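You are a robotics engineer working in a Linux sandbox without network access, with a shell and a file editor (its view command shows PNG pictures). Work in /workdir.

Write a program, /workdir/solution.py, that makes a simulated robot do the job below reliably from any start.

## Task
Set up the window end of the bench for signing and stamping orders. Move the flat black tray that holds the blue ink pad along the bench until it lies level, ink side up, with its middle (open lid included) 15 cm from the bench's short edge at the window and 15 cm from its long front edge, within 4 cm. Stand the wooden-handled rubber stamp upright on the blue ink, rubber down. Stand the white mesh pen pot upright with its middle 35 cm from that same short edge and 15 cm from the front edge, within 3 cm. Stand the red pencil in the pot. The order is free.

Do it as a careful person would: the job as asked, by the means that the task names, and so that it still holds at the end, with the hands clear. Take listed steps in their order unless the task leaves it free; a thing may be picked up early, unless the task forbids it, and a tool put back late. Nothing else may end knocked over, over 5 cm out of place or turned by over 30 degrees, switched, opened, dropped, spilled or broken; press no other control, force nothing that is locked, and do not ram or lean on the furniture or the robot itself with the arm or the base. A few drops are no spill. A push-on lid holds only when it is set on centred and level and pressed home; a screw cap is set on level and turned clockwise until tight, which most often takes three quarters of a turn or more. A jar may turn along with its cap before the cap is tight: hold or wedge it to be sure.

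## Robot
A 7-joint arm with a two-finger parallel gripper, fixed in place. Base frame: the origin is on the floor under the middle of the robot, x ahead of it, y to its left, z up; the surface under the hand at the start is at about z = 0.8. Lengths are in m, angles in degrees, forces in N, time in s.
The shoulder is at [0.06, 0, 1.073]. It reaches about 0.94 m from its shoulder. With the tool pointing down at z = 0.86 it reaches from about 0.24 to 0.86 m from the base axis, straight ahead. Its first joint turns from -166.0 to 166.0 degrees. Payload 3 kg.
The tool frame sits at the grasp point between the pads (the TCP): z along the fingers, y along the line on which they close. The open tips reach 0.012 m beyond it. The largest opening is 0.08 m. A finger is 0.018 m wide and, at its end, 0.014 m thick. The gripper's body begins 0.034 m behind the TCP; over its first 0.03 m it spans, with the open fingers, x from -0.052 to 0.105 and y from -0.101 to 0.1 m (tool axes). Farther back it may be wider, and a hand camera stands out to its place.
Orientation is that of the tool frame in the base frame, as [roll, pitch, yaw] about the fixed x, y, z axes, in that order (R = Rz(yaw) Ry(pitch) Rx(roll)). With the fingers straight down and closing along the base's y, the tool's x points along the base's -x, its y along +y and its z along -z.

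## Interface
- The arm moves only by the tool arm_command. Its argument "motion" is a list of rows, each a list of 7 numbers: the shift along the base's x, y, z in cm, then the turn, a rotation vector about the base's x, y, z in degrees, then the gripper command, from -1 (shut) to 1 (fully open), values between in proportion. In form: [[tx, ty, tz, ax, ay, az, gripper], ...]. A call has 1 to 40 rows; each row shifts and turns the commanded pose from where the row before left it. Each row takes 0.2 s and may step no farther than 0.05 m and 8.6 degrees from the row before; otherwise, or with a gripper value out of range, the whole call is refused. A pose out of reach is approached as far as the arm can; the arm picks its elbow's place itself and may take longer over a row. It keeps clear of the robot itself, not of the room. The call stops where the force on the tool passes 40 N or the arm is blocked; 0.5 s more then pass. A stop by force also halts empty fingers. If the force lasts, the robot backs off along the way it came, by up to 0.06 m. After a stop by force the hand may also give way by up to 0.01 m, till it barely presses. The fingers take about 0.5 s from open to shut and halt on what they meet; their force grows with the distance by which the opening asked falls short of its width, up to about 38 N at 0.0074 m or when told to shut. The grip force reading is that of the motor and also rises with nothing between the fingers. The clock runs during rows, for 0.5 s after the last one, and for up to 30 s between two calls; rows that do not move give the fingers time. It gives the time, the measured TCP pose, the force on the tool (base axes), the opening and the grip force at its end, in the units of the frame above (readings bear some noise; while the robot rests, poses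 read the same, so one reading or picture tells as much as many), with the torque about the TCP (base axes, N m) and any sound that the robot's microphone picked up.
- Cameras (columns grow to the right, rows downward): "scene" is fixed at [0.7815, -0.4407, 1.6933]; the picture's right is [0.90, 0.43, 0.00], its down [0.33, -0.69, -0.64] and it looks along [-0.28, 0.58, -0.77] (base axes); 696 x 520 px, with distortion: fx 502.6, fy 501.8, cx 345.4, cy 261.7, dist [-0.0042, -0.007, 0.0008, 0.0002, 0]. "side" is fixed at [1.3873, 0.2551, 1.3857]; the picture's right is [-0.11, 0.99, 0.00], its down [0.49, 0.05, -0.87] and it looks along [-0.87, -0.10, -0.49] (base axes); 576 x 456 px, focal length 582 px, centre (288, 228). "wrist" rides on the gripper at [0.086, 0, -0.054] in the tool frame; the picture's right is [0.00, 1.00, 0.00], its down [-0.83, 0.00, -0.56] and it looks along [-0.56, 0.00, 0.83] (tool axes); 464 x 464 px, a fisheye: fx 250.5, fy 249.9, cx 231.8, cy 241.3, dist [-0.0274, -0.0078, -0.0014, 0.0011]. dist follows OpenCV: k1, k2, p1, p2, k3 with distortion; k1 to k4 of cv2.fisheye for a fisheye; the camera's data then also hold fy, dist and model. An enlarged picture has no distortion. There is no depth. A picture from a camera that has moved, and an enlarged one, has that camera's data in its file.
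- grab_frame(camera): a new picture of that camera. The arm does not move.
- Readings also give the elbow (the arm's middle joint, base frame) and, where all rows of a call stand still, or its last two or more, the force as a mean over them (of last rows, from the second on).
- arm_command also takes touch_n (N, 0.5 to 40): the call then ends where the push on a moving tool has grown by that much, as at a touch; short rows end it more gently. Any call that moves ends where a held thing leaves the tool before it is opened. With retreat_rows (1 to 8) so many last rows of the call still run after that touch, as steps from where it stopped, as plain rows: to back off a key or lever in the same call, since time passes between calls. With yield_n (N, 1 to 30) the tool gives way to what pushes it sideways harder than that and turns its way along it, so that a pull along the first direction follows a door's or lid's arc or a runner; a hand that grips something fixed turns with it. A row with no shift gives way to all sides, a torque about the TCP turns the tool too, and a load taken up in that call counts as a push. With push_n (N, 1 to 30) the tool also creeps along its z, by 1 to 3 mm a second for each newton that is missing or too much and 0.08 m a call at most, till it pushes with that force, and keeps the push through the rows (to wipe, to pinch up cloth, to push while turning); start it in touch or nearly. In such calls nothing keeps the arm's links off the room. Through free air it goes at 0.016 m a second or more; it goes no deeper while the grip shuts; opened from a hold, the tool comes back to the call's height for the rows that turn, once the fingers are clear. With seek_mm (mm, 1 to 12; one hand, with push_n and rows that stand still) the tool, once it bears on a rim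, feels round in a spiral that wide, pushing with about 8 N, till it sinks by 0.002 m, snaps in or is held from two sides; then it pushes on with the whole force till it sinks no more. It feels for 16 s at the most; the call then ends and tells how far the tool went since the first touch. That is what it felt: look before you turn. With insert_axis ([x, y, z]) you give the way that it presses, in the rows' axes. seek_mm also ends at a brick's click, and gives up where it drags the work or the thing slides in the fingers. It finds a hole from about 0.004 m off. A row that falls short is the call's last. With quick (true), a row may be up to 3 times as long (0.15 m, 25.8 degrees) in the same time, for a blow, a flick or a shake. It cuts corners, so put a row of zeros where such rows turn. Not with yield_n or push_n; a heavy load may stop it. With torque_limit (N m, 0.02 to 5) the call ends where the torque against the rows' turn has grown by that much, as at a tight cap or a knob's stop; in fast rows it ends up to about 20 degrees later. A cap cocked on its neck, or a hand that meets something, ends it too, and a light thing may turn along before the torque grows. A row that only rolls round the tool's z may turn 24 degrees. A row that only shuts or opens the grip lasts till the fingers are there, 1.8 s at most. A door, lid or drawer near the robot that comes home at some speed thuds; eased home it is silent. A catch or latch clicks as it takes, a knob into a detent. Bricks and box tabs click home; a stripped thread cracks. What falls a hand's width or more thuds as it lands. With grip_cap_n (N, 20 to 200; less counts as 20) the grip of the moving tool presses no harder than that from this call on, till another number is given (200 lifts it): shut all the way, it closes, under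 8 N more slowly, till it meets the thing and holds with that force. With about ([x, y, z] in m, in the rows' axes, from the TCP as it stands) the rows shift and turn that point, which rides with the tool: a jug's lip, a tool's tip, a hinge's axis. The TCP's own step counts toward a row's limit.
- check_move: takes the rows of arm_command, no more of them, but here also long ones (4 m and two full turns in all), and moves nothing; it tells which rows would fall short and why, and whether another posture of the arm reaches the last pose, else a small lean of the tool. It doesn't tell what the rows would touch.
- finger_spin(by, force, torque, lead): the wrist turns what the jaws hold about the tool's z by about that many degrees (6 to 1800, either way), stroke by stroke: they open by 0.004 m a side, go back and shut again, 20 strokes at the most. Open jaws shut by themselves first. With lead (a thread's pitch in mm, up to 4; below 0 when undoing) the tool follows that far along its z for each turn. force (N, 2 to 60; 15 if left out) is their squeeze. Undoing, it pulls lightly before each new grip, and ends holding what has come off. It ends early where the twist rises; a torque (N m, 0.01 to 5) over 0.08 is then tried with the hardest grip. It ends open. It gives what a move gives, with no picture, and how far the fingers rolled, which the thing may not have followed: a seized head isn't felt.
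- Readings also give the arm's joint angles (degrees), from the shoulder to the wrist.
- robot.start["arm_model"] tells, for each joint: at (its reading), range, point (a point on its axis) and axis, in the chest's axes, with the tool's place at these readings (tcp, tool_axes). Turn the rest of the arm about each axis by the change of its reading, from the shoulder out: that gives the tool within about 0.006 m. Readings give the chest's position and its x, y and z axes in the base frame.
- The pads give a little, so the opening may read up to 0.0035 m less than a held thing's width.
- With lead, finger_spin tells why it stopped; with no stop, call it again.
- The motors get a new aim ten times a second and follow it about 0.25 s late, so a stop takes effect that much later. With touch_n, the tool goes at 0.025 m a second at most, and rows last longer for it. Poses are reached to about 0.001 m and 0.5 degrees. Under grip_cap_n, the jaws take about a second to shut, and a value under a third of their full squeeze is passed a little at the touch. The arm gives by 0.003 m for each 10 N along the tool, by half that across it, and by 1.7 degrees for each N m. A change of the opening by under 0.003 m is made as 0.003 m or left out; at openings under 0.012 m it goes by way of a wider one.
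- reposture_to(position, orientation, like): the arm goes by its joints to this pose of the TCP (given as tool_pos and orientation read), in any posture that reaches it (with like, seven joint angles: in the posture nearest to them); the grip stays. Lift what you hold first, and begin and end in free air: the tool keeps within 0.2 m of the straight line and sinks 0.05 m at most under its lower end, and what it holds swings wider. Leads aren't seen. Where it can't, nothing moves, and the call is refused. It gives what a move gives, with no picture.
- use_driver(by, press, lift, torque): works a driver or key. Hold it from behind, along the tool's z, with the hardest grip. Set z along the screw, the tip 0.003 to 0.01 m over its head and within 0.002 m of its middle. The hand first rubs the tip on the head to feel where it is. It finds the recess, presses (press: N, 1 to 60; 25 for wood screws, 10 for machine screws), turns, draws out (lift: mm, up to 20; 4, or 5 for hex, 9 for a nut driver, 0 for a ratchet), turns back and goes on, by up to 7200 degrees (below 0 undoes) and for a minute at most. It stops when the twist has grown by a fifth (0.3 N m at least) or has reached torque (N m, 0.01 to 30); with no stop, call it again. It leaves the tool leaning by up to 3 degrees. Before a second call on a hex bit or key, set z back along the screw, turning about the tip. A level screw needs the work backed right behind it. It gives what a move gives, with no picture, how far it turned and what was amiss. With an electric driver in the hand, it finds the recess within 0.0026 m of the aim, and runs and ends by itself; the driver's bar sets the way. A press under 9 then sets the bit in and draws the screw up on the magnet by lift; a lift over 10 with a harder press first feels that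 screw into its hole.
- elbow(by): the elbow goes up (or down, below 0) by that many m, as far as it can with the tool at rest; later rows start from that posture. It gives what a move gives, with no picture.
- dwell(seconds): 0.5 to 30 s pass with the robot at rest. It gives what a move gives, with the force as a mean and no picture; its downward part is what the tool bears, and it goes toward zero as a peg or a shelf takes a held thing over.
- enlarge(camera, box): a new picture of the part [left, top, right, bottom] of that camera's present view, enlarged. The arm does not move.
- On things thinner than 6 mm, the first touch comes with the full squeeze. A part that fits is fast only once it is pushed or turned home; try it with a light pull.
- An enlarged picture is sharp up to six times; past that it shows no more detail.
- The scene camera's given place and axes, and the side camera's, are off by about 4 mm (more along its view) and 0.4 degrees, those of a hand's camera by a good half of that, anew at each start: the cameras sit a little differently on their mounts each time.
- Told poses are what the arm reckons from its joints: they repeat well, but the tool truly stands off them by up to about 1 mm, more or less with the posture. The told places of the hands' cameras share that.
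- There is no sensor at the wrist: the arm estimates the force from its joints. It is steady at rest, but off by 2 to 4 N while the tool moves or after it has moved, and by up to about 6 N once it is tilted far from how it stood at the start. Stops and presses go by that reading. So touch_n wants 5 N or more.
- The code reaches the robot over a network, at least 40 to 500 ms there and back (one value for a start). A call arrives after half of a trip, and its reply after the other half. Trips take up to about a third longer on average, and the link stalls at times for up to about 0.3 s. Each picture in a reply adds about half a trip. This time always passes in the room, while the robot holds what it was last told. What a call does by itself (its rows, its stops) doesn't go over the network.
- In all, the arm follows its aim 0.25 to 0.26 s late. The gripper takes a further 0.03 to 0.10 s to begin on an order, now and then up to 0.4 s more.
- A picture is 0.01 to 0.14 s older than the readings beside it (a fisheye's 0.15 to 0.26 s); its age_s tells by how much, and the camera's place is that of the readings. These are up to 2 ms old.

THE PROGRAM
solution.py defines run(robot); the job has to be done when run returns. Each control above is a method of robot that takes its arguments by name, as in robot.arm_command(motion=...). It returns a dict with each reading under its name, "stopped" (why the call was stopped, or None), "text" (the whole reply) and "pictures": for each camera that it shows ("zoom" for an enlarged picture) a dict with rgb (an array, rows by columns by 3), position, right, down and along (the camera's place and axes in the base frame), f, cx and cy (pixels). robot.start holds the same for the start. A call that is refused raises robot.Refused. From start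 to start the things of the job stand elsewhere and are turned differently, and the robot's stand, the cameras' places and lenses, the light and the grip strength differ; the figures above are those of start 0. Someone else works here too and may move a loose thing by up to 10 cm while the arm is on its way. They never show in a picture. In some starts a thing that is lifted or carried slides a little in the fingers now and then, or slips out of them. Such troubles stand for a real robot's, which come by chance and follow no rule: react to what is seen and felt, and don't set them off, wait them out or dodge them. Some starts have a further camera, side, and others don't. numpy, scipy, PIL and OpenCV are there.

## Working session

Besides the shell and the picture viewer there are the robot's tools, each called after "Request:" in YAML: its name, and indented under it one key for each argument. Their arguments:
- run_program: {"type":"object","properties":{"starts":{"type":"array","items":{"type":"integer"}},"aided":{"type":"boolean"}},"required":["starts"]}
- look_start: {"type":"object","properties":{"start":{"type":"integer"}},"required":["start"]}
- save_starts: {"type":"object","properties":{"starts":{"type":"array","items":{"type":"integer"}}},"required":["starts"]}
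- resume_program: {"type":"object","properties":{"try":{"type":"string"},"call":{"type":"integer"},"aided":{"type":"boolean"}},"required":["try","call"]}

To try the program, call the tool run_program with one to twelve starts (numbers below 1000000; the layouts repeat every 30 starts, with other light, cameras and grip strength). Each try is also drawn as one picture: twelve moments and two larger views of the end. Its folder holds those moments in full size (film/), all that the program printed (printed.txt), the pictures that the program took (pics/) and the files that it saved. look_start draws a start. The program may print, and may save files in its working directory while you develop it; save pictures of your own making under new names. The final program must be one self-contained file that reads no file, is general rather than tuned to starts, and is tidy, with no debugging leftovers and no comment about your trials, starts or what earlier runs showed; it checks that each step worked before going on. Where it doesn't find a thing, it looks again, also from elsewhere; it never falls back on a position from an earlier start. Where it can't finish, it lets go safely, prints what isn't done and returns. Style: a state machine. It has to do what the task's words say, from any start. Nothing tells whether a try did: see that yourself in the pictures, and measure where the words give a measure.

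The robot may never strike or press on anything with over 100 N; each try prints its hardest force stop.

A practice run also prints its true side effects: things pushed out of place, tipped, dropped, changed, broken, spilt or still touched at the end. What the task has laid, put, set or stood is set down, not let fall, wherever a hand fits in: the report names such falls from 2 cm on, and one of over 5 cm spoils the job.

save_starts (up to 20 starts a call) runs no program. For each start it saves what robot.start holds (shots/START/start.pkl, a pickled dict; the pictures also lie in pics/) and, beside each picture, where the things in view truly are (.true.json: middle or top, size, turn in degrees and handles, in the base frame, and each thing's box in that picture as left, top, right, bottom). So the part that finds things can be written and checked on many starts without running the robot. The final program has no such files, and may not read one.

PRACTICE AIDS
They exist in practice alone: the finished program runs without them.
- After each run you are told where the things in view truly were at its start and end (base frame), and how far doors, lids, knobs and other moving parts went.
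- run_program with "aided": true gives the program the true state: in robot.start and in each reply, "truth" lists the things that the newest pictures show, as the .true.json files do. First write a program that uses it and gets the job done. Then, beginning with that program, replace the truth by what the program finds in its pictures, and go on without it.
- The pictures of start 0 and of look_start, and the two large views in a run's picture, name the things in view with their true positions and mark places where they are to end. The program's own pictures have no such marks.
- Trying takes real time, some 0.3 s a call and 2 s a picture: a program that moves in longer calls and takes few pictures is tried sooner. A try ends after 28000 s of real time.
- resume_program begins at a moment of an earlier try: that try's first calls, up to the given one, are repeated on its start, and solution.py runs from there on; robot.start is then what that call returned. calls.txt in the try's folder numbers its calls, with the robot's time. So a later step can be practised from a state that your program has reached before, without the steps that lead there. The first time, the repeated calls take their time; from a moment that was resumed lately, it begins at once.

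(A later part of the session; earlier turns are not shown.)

```bash
cd /workdir/dev && cat p1*.py p4*.py p5*.py
```

```text
"""Sets up the window end of the bench: ink tray, rubber stamp, pen pot and pencil.

The program is a state machine (class Job).  It measures the bench's corner and the fixed
clutter with the hand camera, finds the four things by fitting their outlines to the pictures,
and then does one move at a time, chosen from what it sees, until it sees the job done.
Lengths are in metres and angles in degrees, in the robot's base frame.
"""
import itertools
from collections import Counter, namedtuple
from contextlib import suppress
from functools import partial

import cv2
import numpy as np
from scipy import ndimage, optimize, spatial
from scipy.spatial.transform import Rotation

BENCH_Z = 0.8
UP = np.array([0.0, 0.0, 1.0])


# ---------------------------------------------------------------- geometry

def ramp(x, zero, one):
    return np.clip((x - zero) / (one - zero), 0.0, 1.0)


def unit(v):
    return v / np.linalg.norm(v)


def wrap(angle):
    return (angle + 180.0) % 360.0 - 180.0


def heading(v):
    return np.degrees(np.arctan2(v[1], v[0]))


def pose(at=(0, 0, 0), **turns):
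    """A 4x4 pose: the turns about the fixed x, y, z axes in the order given, then the shift."""
    m = np.eye(4)
    for axis, angle in turns.items():
        i, j = {"x": (1, 2), "y": (2, 0), "z": (0, 1)}[axis]
        c, s = np.cos(np.radians(angle)), np.sin(np.radians(angle))
        m[[i, j]] = c * m[i] - s * m[j], s * m[i] + c * m[j]
    m[:3, 3] = at
    return m


def shifted(m, by):
    m = m.copy()
    m[..., :3, 3] += by
    return m


def spun(m, angle):
    """The pose turned about the vertical through its origin."""
    out = pose(z=angle) @ m
    out[:3, 3] = m[:3, 3]
    return out


def apply(m, points):
    return points @ np.swapaxes(m[..., :3, :3], -1, -2) + m[..., None, :3, 3]


def tilt(m):
    """The angle between a pose's z axis and the vertical."""
    return np.degrees(np.arccos(np.clip(m[..., 2, 2], -1, 1)))


def corners(low, high):
    return np.array(list(itertools.product(*zip(low, high))), float)


def ring(radius, z, count=20):
    a = np.linspace(0, 2 * np.pi, count, endpoint=False)
    return np.column_stack([radius * np.cos(a), radius * np.sin(a), np.full(count, z)])


def ball(radius, z):
    return np.vstack([ring(radius * np.cos(a), z + radius * np.sin(a))
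                      for a in np.linspace(-1.4, 1.4, 9)])


def box_distance(points, low, high):
    d = np.abs(points - np.add(low, high) / 2) - np.subtract(high, low) / 2
    return np.linalg.norm(np.maximum(d, 0), axis=-1) + np.minimum(d.max(-1), 0)


def prism_distance(sideways, above):
    return np.hypot(np.maximum(sideways, 0), np.maximum(above, 0)) + np.minimum(
        np.maximum(sideways, above), 0)


# ---------------------------------------------------------------- the hand's shape

TIP = 0.012                                            # the tips reach this far beyond the TCP
HAND_BOXES = [
    ((-0.021, -0.102, -0.070), (0.021, 0.102, -0.034)),    # body, lower half
    ((-0.031, -0.104, -0.125), (0.031, 0.104, -0.070)),    # body, upper half
    ((-0.052, -0.018, -0.083), (-0.021, 0.018, -0.046)),   # box on its back
    ((0.078, -0.015, -0.085), (0.109, 0.015, -0.052)),     # camera
    ((0.031, -0.006, -0.098), (0.078, 0.006, -0.078)),     # camera stalk
    ((-0.045, -0.090, -0.155), (0.045, 0.045, -0.115)),    # flange
    ((-0.060, -0.060, -0.270), (0.060, 0.060, -0.155)),    # wrist
]


def finger_boxes(gap):
    g = gap / 2
    one = [((-0.009, g, -0.008), (0.009, g + 0.014, TIP)),
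           ((-0.010, g + 0.008, -0.020), (0.010, g + 0.021, -0.008)),
           ((-0.011, g + 0.010, -0.034), (0.011, g + 0.025, -0.020))]
    return one + [((a[0], -b[1], a[2]), (b[0], -a[1], b[2])) for a, b in one]


def box_points(boxes, step):
    """Points all over the faces of boxes."""
    points = []
    for low, high in boxes:
        axes = [np.linspace(a, b, int(np.ceil((b - a) / step)) + 1) for a, b in zip(low, high)]
        p = np.array(list(itertools.product(*axes)))
        points.append(p[box_distance(p, low, high) > -1e-6])
    return np.vstack(points)


HAND_POINTS = box_points(HAND_BOXES, 0.025)
FINGER_POINTS = box_points(finger_boxes(0)[:3], 0.03)


def finger_points(gaps):
    """Points on both fingers, at one gap or at each of several."""
    one = FINGER_POINTS + np.multiply.outer(gaps, [[0, 0.5, 0]])
    return np.concatenate([one, one * [1, -1, 1]], axis=-2)



# ---------------------------------------------------------------- free room

class Bench:
    """The bench's frame, a map of the fixed clutter on it, and the things as last seen.

    A cell of the map counts as taken until some picture has shown bare wood through it.
    """

    CELL, START = 0.005, -0.1
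    LAYERS = ((0.015, 0.035), (0.11, 0.15))            # probed at a height, taken to reach another

    def __init__(self, frame, free_spots):
        self.frame, self.inverse = frame, np.linalg.inv(frame)
        self.grid = level_grid(frame, np.arange(self.START, 1.5, self.CELL),
                               np.arange(self.START, 0.7, self.CELL))
        self.free = np.zeros((len(self.LAYERS), *self.grid.shape[:2]), bool)
        self.free[:, :, self.local(self.grid[0])[:, 1] < 0.02] = True
        for spot in free_spots:
            self.free[:, np.linalg.norm(self.grid - self.at(*spot), axis=-1) < 0.13] = True
        self.things = {}
        self._gaps = None

    def at(self, along, across, height=0.0):
        return apply(self.frame, np.array([[along, across, height]]))[0]

    def local(self, points):
        return points @ self.inverse[:3, :3].T + self.inverse[:3, 3]

    def carve(self, picture):
        for free, (height, _) in zip(self.free, self.LAYERS):
            bare, seen = picture.sample(self.grid + height * UP, "bare", "open")
            free |= cv2.morphologyEx(np.uint8(bare * seen > 0.6), cv2.MORPH_OPEN,
                                     np.ones((3, 3))) > 0
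        self._gaps = None

    def note(self, name, thing):
        """Records a thing's pose; no fixed clutter can be where it stands."""
        self.things[name] = thing
        for free, (height, _) in zip(self.free, self.LAYERS):
            free |= self.distance_to(name, self.grid + min(height, 0.09) * UP) < 0.015
        self._gaps = None

    def riders(self, name):
        """The things that rest on or in a thing."""
        level = self.things[name][2, 3] + 0.004
        return [n for n, thing in self.things.items() if n != name and thing[2, 3] > level + 0.001
                and self.distance_to(name, np.append(thing[:2, 3], level)) < 0]

    def shift(self, name, thing):
        """Moves a thing, and with it what it carries."""
        change = thing @ np.linalg.inv(self.things[name])
        for n in [name, *self.riders(name)]:
            self.things[n] = change @ self.things[n]

    def distance_to(self, name, points):
        inverse = np.linalg.inv(self.things[name])
        points = points @ inverse[:3, :3].T + inverse[:3, 3]
        if name == "pot":
            return prism_distance(np.hypot(points[..., 0], points[..., 1]) - POT_RADIUS,
                                  np.abs(points[..., 2] - POT_HEIGHT / 2) - POT_HEIGHT / 2)
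        return np.min([box_distance(points, *box) for box in SHAPES[name].boxes], axis=0)

    def room(self, points, skip=()):
        """The distance from points to the wall, the clutter and the things not skipped."""
        if self._gaps is None:
            taken = [ndimage.binary_opening(~free, np.ones((3, 3))) for free in self.free]
            self._gaps = [self.CELL * (ndimage.distance_transform_edt(~t)
                                       - ndimage.distance_transform_edt(t)) for t in taken]
        along, across, height = np.moveaxis(self.local(points), -1, 0)
        cell = tuple(np.clip(np.round((v - self.START) / self.CELL).astype(int), 0, n - 1)
                     for v, n in zip((along, across), self.grid.shape))
        room = along.copy()
        for gaps, (_, top) in zip(self._gaps, self.LAYERS):
            room = np.minimum(room, prism_distance(gaps[cell] - self.CELL / 2, height - top))
        for name, thing in self.things.items():
            if name not in skip:
                close = np.abs(points - thing[:3, 3]).max(-1) < 0.15
                room[close] = np.minimum(room[close], self.distance_to(name, points[close]))
        return room

    def hand_room(self, tools, gaps, skip=()):
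        """The least room around the hand at each of several poses."""
        fingers = apply(tools, finger_points(gaps))
        body = apply(tools, HAND_POINTS)
        return np.min([self.room(fingers, skip).min(-1), self.room(body, skip).min(-1),
                       body[..., 2].min(-1) - BENCH_Z + 0.005], axis=0)

    def thing_room(self, name, poses, skip=()):
        """The least room around a thing, and what it carries, at each of several poses."""
        load = [name, *(n for n in self.riders(name) if n not in skip)]
        points = np.vstack([apply(np.linalg.inv(self.things[name]) @ self.things[n],
                                  box_points(SHAPES[n].boxes, 0.02)) for n in load])
        return self.room(apply(poses, points), (*load, *skip)).min(-1)


# ---------------------------------------------------------------- the arm

OPEN = 0.08
TRAVEL_Z = BENCH_Z + 0.21
TOUCH_N = 6
GENTLE_GRIP_N, FULL_GRIP_N = 20, 200


class Setback(Exception):
    """A step did not go as planned."""


def fingers_down(at, camera_heading):
    return pose(at, x=180, z=camera_heading)


def backed(tools, by):
    return shifted(tools, -by * tools[..., :3, 2])


def turn_between(start, end):
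    """The shorter turn about the vertical that lines up the closing axes of two tool poses."""
    return wrap(heading(end[:3, 1]) - heading(start[:3, 1]))


def line(start, end, turn=None, step=0.04):
    """The poses after start on a straight way to end, which turns so far about the vertical."""
    turn = turn_between(start, end) if turn is None else turn
    shift = end[:3, 3] - start[:3, 3]
    tip = Rotation.from_matrix((pose(z=-turn) @ end)[:3, :3] @ start[:3, :3].T).as_rotvec()
    count = 1 + int(max(np.linalg.norm(shift) / step,
                        (abs(turn) + np.degrees(np.linalg.norm(tip))) / 7))
    share = np.arange(1, count + 1)[:, None] / count
    turns = Rotation.from_rotvec(share * np.radians(turn) * UP) * Rotation.from_rotvec(share * tip)
    poses = np.tile(np.eye(4), (count, 1, 1))
    poses[:, :3, :3] = turns.as_matrix() @ start[:3, :3]
    poses[:, :3, 3] = start[:3, 3] + share * shift
    return poses


class Chain:
    """The arm's kinematics, solved with the elbow straight above the line to the wrist."""

    def __init__(self, start):
        model = start["arm_model"]
        chest, origin = np.array(start["chest axes"]), np.array(start["chest position"])
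        self.zero, self.limits = np.array(model["at"]), np.array(model["range"])
        self.points = model["point"] @ chest + origin
        self.axes = np.array([unit(axis) for axis in model["axis"] @ chest])
        self.tcp = model["tcp"] @ chest + origin
        self.turned = Rotation.from_matrix((model["tool_axes"] @ chest).T).as_matrix()
        self.shoulder = self.points[0]

    def within_reach(self, point, most=0.73):
        out = (point - self.shoulder) * [1, 1, 0]
        return point + unit(out) * (np.clip(np.linalg.norm(out), 0.38, most) - np.linalg.norm(out))

    def aloft(self, tool):
        """The upright pose at travelling height that belongs to a pose."""
        point = np.append(tool[:2, 3], max(tool[2, 3], TRAVEL_Z))
        return fingers_down(self.within_reach(point, 0.77), heading(tool[:3, 1]) + 90)

    def _forward(self, joints):
        turn, shift = np.tile(np.eye(3), (len(joints), 1, 1)), np.zeros((len(joints), 3))
        axes, points = [], []
        for angles, axis, point in zip((joints - self.zero).T, self.axes, self.points):
            axes.append(turn @ axis)
            points.append(turn @ point + shift)
            turn = turn @ Rotation.from_rotvec(np.outer(angles, axis), degrees=True).as_matrix()
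            shift = points[-1] - turn @ point
        return turn @ self.tcp + shift, turn @ self.turned, np.stack(axes, 1), np.stack(points, 1)

    def solve(self, tools):
        """The joint angles for poses, and by how much they miss."""
        places, turns = tools[:, :3, 3], tools[:, :3, :3]
        joints = np.tile([0.0, 20, 0, 115, 0, 45, 0], (len(tools), 1))
        joints[:, 0] = heading((places - 0.2 * turns[:, :, 2] - self.shoulder).T)
        left = np.swapaxes(self._forward(joints)[1], 1, 2) @ turns
        joints[:, 6] = heading([left[:, 0, 0] + left[:, 1, 1], left[:, 1, 0] - left[:, 0, 1]])
        for _ in range(16):
            tcp, turned, axes, points = self._forward(joints)
            askew = Rotation.from_matrix(turns @ np.swapaxes(turned, 1, 2)).as_rotvec()
            miss = np.concatenate([3 * (places - tcp), askew], 1)
            effect = np.concatenate([3 * np.cross(axes, tcp[:, None] - points), axes], 2)
            effect[:, 2] = 0
            change = effect @ np.linalg.solve(
                np.swapaxes(effect, 1, 2) @ effect + 2e-3 * np.eye(6), miss[..., None])
            change /= np.maximum(1, np.abs(change).max(1, keepdims=True) / 0.35)
            joints += np.degrees(change[..., 0])
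        middle = self.limits[6].mean()
        joints[:, 6] = middle + wrap(joints[:, 6] - middle)
        return joints, np.linalg.norm(miss, axis=1)

    def strain(self, tools):
        """How hard poses are on the arm (infinite out of reach), and their joint angles."""
        joints, miss = self.solve(tools)
        spare = np.minimum(joints - self.limits[:, 0], self.limits[:, 1] - joints)
        cost = (2 * ramp(spare[:, 6], 45, 8) ** 3 + 0.4 * ramp(joints[:, 5], 22, 0) ** 2
                + 0.4 * ramp(joints[:, 3], 50, 30) + 0.3 * ramp(np.abs(joints[:, 4]), 50, 100))
        reached = (miss < 0.004) & (spare.min(1) > 6) & (joints[:, 3] > 30)
        return np.where(reached, cost, np.inf), joints

    def way_strains(self, ways):
        """The most strain on each of several ways; infinite where the joints would jump."""
        ends = np.cumsum([len(way) for way in ways])[:-1]
        strains, joints = [np.split(v, ends) for v in self.strain(np.concatenate(ways))]
        return [strain.max() if np.abs(np.diff(angles, axis=0)).max() < 45 else np.inf
                for strain, angles in zip(strains, joints)]

    @staticmethod
    def wrist_turn(start, end, from_joints, to_joints):
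        """The turn between two poses that keeps the last joint within its range."""
        change = to_joints - from_joints
        short = turn_between(start, end)
        return short + 360 * np.round((change[0] - change[6] - short) / 360)


class Arm:
    """The robot's controls, in terms of tool poses."""

    def __init__(self, robot):
        self.robot, self.reading, self.chain = robot, robot.start, Chain(robot.start)
        self.grip = 1.0

    @property
    def tool(self):
        roll, pitch, yaw = self.reading["orientation"]
        return pose(self.reading["tool_pos"], x=roll, y=pitch, z=yaw)

    @property
    def gap(self):
        return self.reading["finger_gap"]

    def _rows(self, poses):
        poses = np.concatenate([self.tool[None], poses])
        turns = Rotation.from_matrix(poses[1:, :3, :3] @ np.swapaxes(poses[:-1, :3, :3], 1, 2))
        return np.column_stack([100 * np.diff(poses[:, :3, 3], axis=0),
                                turns.as_rotvec(degrees=True),
                                np.full(len(turns), self.grip)]).tolist()

    def follow(self, poses, step=0.04, slack=0.008):
        poses = np.concatenate([line(a, b, step=step) for a, b in zip([self.tool, *poses], poses)])
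        for first in range(0, len(poses), 40):
            self.reading = self.robot.arm_command(motion=self._rows(poses[first:first + 40]))
            if self.reading["stopped"]:
                raise Setback(self.reading["stopped"])
        if np.linalg.norm(self.tool[:3, 3] - poses[-1, :3, 3]) > slack:
            raise Setback("the arm fell short")

    def move(self, end, turn=None, step=0.04, slack=0.008):
        self.follow(line(self.tool, end, turn, step), slack=slack)

    def feel_to(self, end, step=0.003):
        """Goes slowly toward a pose until something is touched; gives the way that is left."""
        self.reading = self.robot.arm_command(
            motion=self._rows(line(self.tool, end, step=step)[:40]), touch_n=TOUCH_N)
        return np.linalg.norm(self.tool[:3, 3] - end[:3, 3])

    def back_off(self, by):
        """Draws the fingers straight back, as far as the arm can."""
        self.move(backed(self.tool, by), step=0.02, slack=by)

    def swing_to(self, end):
        """Moves through free air, turning the way that the wrist can."""
        joints = self.chain.solve(np.array([self.tool, end]))[0]
        joints[0, 6] += 360 * np.round((self.reading["joint angles"][6] - joints[0, 6]) / 360)
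        self.move(end, Chain.wrist_turn(self.tool, end, *joints), slack=0.05)

    def centre_elbow(self):
        if abs(self.reading["joint angles"][2]) > 25:
            joints = self.chain.solve(self.tool[None])[0][0]
            self.reading = self.robot.reposture_to(
                position=self.reading["tool_pos"], orientation=self.reading["orientation"],
                like=joints.tolist())

    def open_to(self, width, force=FULL_GRIP_N):
        self.grip = min(width, OPEN) / 0.04 - 1
        self.reading = self.robot.arm_command(motion=[[0, 0, 0, 0, 0, 0, self.grip]],
                                              grip_cap_n=force)

    def picture(self, camera="wrist"):
        self.reading = self.robot.dwell(seconds=0.5)
        return self.as_picture(self.robot.grab_frame(camera=camera), camera)

    def as_picture(self, reply, camera):
        data = reply["pictures"][camera]
        return Picture(data, self.tool, self.gap) if camera == "wrist" else Picture(data)
```

```bash
cd /workdir/dev && cat p6*.py
```

```text
# ---------------------------------------------------------------- grasps and routes

# shut: the gap asked at the grasp.  held: the gaps that show a good hold.
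# lift: the height at which it is carried.  felt: whether the fingers go down to what it lies on.
# beyond: how far below its goal it is let down if no touch is felt.
Handling = namedtuple("Handling", "shut held lift felt beyond")
HANDLING = {
    "tray": Handling(0.0, (0.0008, 0.007), 0.0, True, 0.0),
    "stamp": Handling(0.021, (0.024, 0.066), 0.033, False, 0.025),
    "pot": Handling(0.0, (0.0015, 0.010), 0.025, False, 0.025),
    "pencil": Handling(0.0, (0.003, 0.010), 0.028, True, 0.001),
}
HOVER, NEAR = 0.11, 0.05                               # how far from a grasp the hand stops to look
ROOMY, TIGHT = 0.011, -0.002                           # the room that a plan should and must have

WALL_OPENING, PENCIL_OPENING, NARROW_OPENING, WIDE_OPENING = 0.03, 0.06, 0.046, 0.078

# A grasp is the tool's pose in the thing's frame as the open fingers come down, and once shut.
Grasp = namedtuple("Grasp", "pick hold opening cost")
# A goal is a pose for the thing and the way (a vector) from there to where it is let down from.
Goal = namedtuple("Goal", "pose approach cost")
# A plan without a route rakes the thing to its goal with open fingers.
Plan = namedtuple("Plan", "cost room grasp goal route")


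def tray_grasps():
    """Pinches of the open lid's wall, best with the ink in the camera's view."""
    walls = [((x, y), 90) for x in (-0.054, 0.054) for y in (0.02, 0.036, 0.052)]
    walls += [((x, 0.071), 0) for x in (-0.03, 0, 0.03)]
    for (at, yaw), flip in itertools.product(walls, (0, 180)):
        tool = fingers_down((*at, LID_FLOOR + TIP + 0.001), yaw + flip)
        cost = 0.15 * (yaw == 0) + 0.1 * (flip == 0) + abs(at[1] - 0.036)
        yield Grasp(tool, tool, WALL_OPENING, cost)


def stamp_grasps():
    """Holds on the knob, deep enough to outlast a small slide; square across it if it lies.

    One that lies can also be fetched out of a tight place by the ends of its block.
    """
    for yaw, pitch, roll in itertools.product(range(0, 360, 15), (-90, *range(-45, 46, 15), 90),
                                              (-20, 0, 20)):
        tool = backed(pose(KNOB_Z * UP, x=180 + roll, y=pitch, z=yaw), -0.006 * (abs(pitch) < 45))
        cost = 0.05 * abs(np.sin(np.radians(yaw * 2))) + (roll / 60) ** 2
        yield Grasp(tool, tool, WIDE_OPENING, cost)
        if yaw % 90 == 0:
            yield Grasp(tool, tool, NARROW_OPENING, cost + 0.2)
    for yaw, pitch in itertools.product((90, 270), (-110, -90, -70, 70, 90, 110)):
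        tool = pose(0.011 * UP, x=180, y=pitch, z=yaw)
        yield Grasp(tool, tool, WIDE_OPENING, 0.1)


def pot_grasps():
    """Pinches of the rim."""
    for yaw, side, pitch in itertools.product(range(0, 360, 15), (1, -1), (-15, 0, 15)):
        tool = pose(z=yaw) @ pose((0, side * (POT_RADIUS - 0.002), POT_HEIGHT - 0.014),
                                  x=180, y=pitch)
        yield Grasp(tool, tool, WALL_OPENING, 0.0)


def on_the_wood(lean):
    """The fingers over the pencil's axis, leaning toward x, with their lower edge on the bench."""
    angle = np.radians(abs(lean))
    return pose((0, 0, TIP * np.cos(angle) + 0.009 * np.sin(angle) - PENCIL_RADIUS + 0.0005),
                x=180, y=lean)


def pencil_grasps():
    """Holds near one end, leaning toward the other, and holds that only serve to fetch it out.

    Where room is short the hand comes down off-centre, and the closing fingers draw it in.
    """
    for end, back, lean, flip, aside in itertools.product(
            (0, 180), (0.055, 0.042, 0, -0.05), (0, 12, 22, 32), (0, 180), (0, -0.011, 0.011)):
        if lean < 30 or not aside:
            spot, hand = pose(z=end) @ pose((-back, 0, 0)), on_the_wood(-lean) @ pose(z=flip)
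            cost = (min(8 * (0.055 - back), 0.15) + abs(lean - 22) / 300 + flip / 450
                    + 16 * abs(aside))
            yield Grasp(spot @ pose((0, aside, 0)) @ hand, spot @ hand, PENCIL_OPENING, cost)


def pencil_rakes():
    """The open fingers set down side by side behind the pencil, to draw it toward its y."""
    for lean, flip, along in itertools.product((0, 15, 30, 42), (0, 180), (0, -0.025, 0.025)):
        angle, spare = np.radians(lean), 0.005
        hand = on_the_wood(lean)
        behind = (0.009 + PENCIL_RADIUS + spare) / np.cos(angle) - hand[2, 3] * np.tan(angle)
        tool = pose((along, -behind, 0), z=90) @ hand @ pose(z=flip)
        touching = shifted(tool, (0, spare / np.cos(angle), 0))
        yield Grasp(tool, touching, PENCIL_OPENING, 4 * abs(along))


GRASPS = {"tray": list(tray_grasps()), "stamp": list(stamp_grasps()),
          "pot": list(pot_grasps()), "pencil": list(pencil_grasps())}
RAKES = list(pencil_rakes())


def crowding(room):
    return np.exp(-np.maximum(room, -0.03) / 0.009)


def hand_tilt(tools):
    return 180 - tilt(tools)


class Planner:
    """Chooses a grasp, a goal and a low route between them that leave the most room."""

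    def __init__(self, bench, chain):
        self.bench, self.chain = bench, chain
        self.mishaps = []               # tool poses at which a step failed, to be shunned

    def _rate(self, tools, grasps, skip):
        """Cost, room and joint angles of opening the hand at poses and coming or going there."""
        cost, room = np.full(len(tools), np.inf), np.full(len(tools), -1.0)
        joints, gaps = np.zeros((len(tools), 7)), np.array([grasp.opening for grasp in grasps])
        fingers = apply(tools, finger_points(gaps))
        fit = np.flatnonzero((hand_tilt(tools) < 56) & (fingers[..., 2].min(1) > BENCH_Z))
        if len(fit):
            strain, joints[fit] = self.chain.strain(tools[fit])
            strain = np.maximum(strain, self.chain.strain(backed(tools[fit], HOVER))[0])
            fit, strain = fit[np.isfinite(strain)], strain[np.isfinite(strain)]
        if len(fit):
            room[fit] = np.min([self.bench.hand_room(backed(tools[fit], by), gaps[fit], skip)
                                for by in (0, NEAR)], axis=0)
            cost[fit] = strain + crowding(room[fit]) + (hand_tilt(tools[fit]) / 90) ** 2
        for mishap in self.mishaps:
            cost += 0.3 * (np.abs(tools - mishap).max((1, 2)) < 0.1)
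        return cost, room, joints

    def _descent(self, tool):
        """The way down from travelling height to a grasp."""
        hover = backed(tool, HOVER)
        aloft = self.chain.aloft(hover)
        return np.concatenate([aloft[None], line(aloft, hover), line(hover, tool)])

    def pick(self, name, goals, skip=()):
        """The best plan for taking a thing from where it rests to one of the goals, or None."""
        grasps = GRASPS[name]
        tools = self.bench.things[name] @ np.array([grasp.pick for grasp in grasps])
        cost, room, joints = self._rate(tools, grasps, (name, *skip))
        cost += [grasp.cost for grasp in grasps]
        count = max(16, 300 // len(goals))
        best = np.argsort(cost)[:count + 24]
        cost[best] += np.divide(self.chain.way_strains([self._descent(t) for t in tools[best]]), 4)
        best = [i for i in best[np.argsort(cost[best])[:count]] if np.isfinite(cost[i])]
        return self._onward(name, goals, skip,
                            [(tools[i], grasps[i], cost[i], room[i], joints[i]) for i in best])

    def carry(self, name, tool, grasp, goals):
        """The best plan for a thing that is already in the hand, or None."""
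        joints = self.chain.solve(tool[None])[0][0]
        return self._onward(name, goals, (), [(tool, grasp, 0, 1, joints)])

    def rakes(self):
        """For each side and length of stroke, the best plan for raking the pencil sideways."""
        pencil, skip = self.bench.things["pencil"], ("pencil",)
        for side, stroke in itertools.product((0, 180), (0.05, 0.085)):
            turn = pose(z=side)
            stages = np.array([pencil @ turn @ pose((0, far, 0)) @ turn
                               for far in np.linspace(0, stroke, 4)])
            picks = turn @ np.array([rake.pick for rake in RAKES])
            costs, rooms, _ = zip(*[self._rate(stage @ picks, RAKES, skip) for stage in stages])
            cost = np.max(costs, axis=0) + [rake.cost for rake in RAKES]
            i = np.argmin(cost)
            ends = self.bench.local(apply(stages[-1], corners(*SHAPES["pencil"].boxes[0])))
            room = min(np.min(rooms, axis=0)[i], ends[:, 1].min() - 0.03,
                       self.bench.thing_room("pencil", stages[1:]).min())
            if np.isfinite(cost[i]):
                grasp = RAKES[i]._replace(pick=picks[i], hold=turn @ RAKES[i].hold)
                yield Plan(cost[i], room, grasp, Goal(stages[-1], 0 * UP, 0), None)

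    def _onward(self, name, goals, skip, starts):
        """Pairs starts with goals, and looks for routes for the best pairs that differ enough."""
        pairs = list(itertools.product(starts, goals))
        if not pairs:
            return None
        ends = np.array([goal.pose @ start[1].hold for start, goal in pairs])
        ratings = self._rate(ends, [start[1] for start, _ in pairs],
                             (name, *self.bench.riders(name), *skip))
        options = []
        for ((tool, grasp, cost, room, joints), goal), end, end_cost, end_room, end_joints in zip(
                pairs, ends, *ratings):
            if np.isfinite(end_cost):
                turn = Chain.wrist_turn(tool, end, joints, end_joints)
                cost += end_cost + goal.cost + abs(turn) / 900
                draft = Plan(cost, min(room, end_room), grasp, goal, None)
                options.append((draft, tool, end, turn))
        best, tried = None, []
        for plan, tool, end, turn in sorted(options, key=lambda option: option[0].cost):
            if len(tried) >= 12 or best and plan.cost > best.cost - 0.05:
                break
            mark = np.append([tool, end], turn / 90)
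            if all(np.abs(mark - other).max() > 0.4 for other in tried):
                tried.append(mark)
                cost, room, route = self._route(name, tool, plan.grasp.hold,
                                                shifted(end, plan.goal.approach), turn, skip)
                if plan.cost + cost < (best.cost if best else np.inf):
                    best = plan._replace(cost=plan.cost + cost, room=min(plan.room, room),
                                         route=route)
        return best

    @staticmethod
    def _routes(first, last, turn):
        """Ways from first to last, each with its detour: level at first, then rising to tip."""
        way = (last - first)[:3, 3] * [1, 1, 0]
        length = np.linalg.norm(way) + 1e-6
        along = way / length
        if np.abs(spun(first, turn) - last)[:3, :3].max() < 0.5:
            drafts = [(line(first, last, turn, 0.025), [], 0)]
        else:
            high = shifted(last, -along * min(length, 0.14))
            drafts = []
            for early in (1, 0):
                low = shifted(spun(first, early * turn), along * max(length - 0.24, 0))
                drafts.append((line(first, low, early * turn, 0.025),
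                               [line(low, high, (1 - early) * turn, 0.025),
                                line(high, last, step=0.025)], (1 - early) * 0.3))
        bends = [(0, 0.5, 0.5)]
        if length > 0.15:
            bends += [(far, a, b) for far in (0.035, -0.035, 0.07, -0.07, 0.11, -0.11)
                      for a, b in ((0.2, 0.2), (0.5, 0.5), (0.8, 0.8), (0.2, 0.7))]
        for (far, a, b), (level, rest, cost) in itertools.product(bends, drafts):
            if len(level) > 4 or not far:
                share = np.linspace(0, 1, len(level) + 1)[1:]
                aside = np.interp(share, (0, a, b, 1), (0, far, far, 0))
                bent = shifted(level, np.outer(aside, np.cross(UP, along)))
                yield np.concatenate([first[None], bent, *rest]), cost + abs(far)

    def _route(self, name, tool, hold, last, turn, skip):
        """Cost, room and tool poses of the best way for a held thing."""
        lowest = apply(tool @ np.linalg.inv(hold), box_points(SHAPES[name].boxes, 1))[:, 2].min()
        rise = 0 if name == "tray" else max(BENCH_Z + HANDLING[name].lift - lowest, 0)
        best = np.inf, -1, None
        for route, detour in self._routes(shifted(tool, rise * UP), last, turn):
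            if detour < best[0] - 0.1:
                room = self.room_along(name, route, hold, skip)
                cost = (crowding(room).max() + crowding(room).mean()) / 2 + detour
                if name != "tray":
                    across = self.bench.local((route @ np.linalg.inv(hold))[:, :3, 3])[:, 1]
                    cost += 0.8 * ramp(across, 0.16, 0.04).mean()
                if cost < best[0]:
                    best = cost, room.min(), route
        cost, room, route = best
        return cost + self.chain.way_strains([route])[0] / 2, room, route

    @staticmethod
    def lane(name, plan):
        """The low points that hand and thing pass through on a plan's route."""
        things = plan.route @ np.linalg.inv(plan.grasp.hold)
        points = np.concatenate([apply(plan.route, HAND_POINTS),
                                 apply(things, box_points(SHAPES[name].boxes, 0.02))], axis=1)
        return points[points[..., 2] < BENCH_Z + 0.12]

    def room_along(self, name, route, hold, skip=()):
        """The room for hand and thing along a route; where it starts tight, only a loss counts."""
        things = route @ np.linalg.inv(hold)
        room = self.bench.thing_room(name, things, skip)
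        if room[0] < ROOMY:
            gone = np.linalg.norm(things[:, :3, 3] - things[0, :3, 3], axis=1)
            room += (ROOMY + 0.003 - room[0]) * ramp(gone, 0.12, 0.06)
        inside = self.bench.local(things[:, :3, 3])[:, 1]
        inside -= min(inside[0], 0.07) - 0.03
        hand = self.bench.hand_room(route, HANDLING[name].held[1],
                                    (name, *self.bench.riders(name), *skip))
        return np.min([room, inside, hand], axis=0)
```

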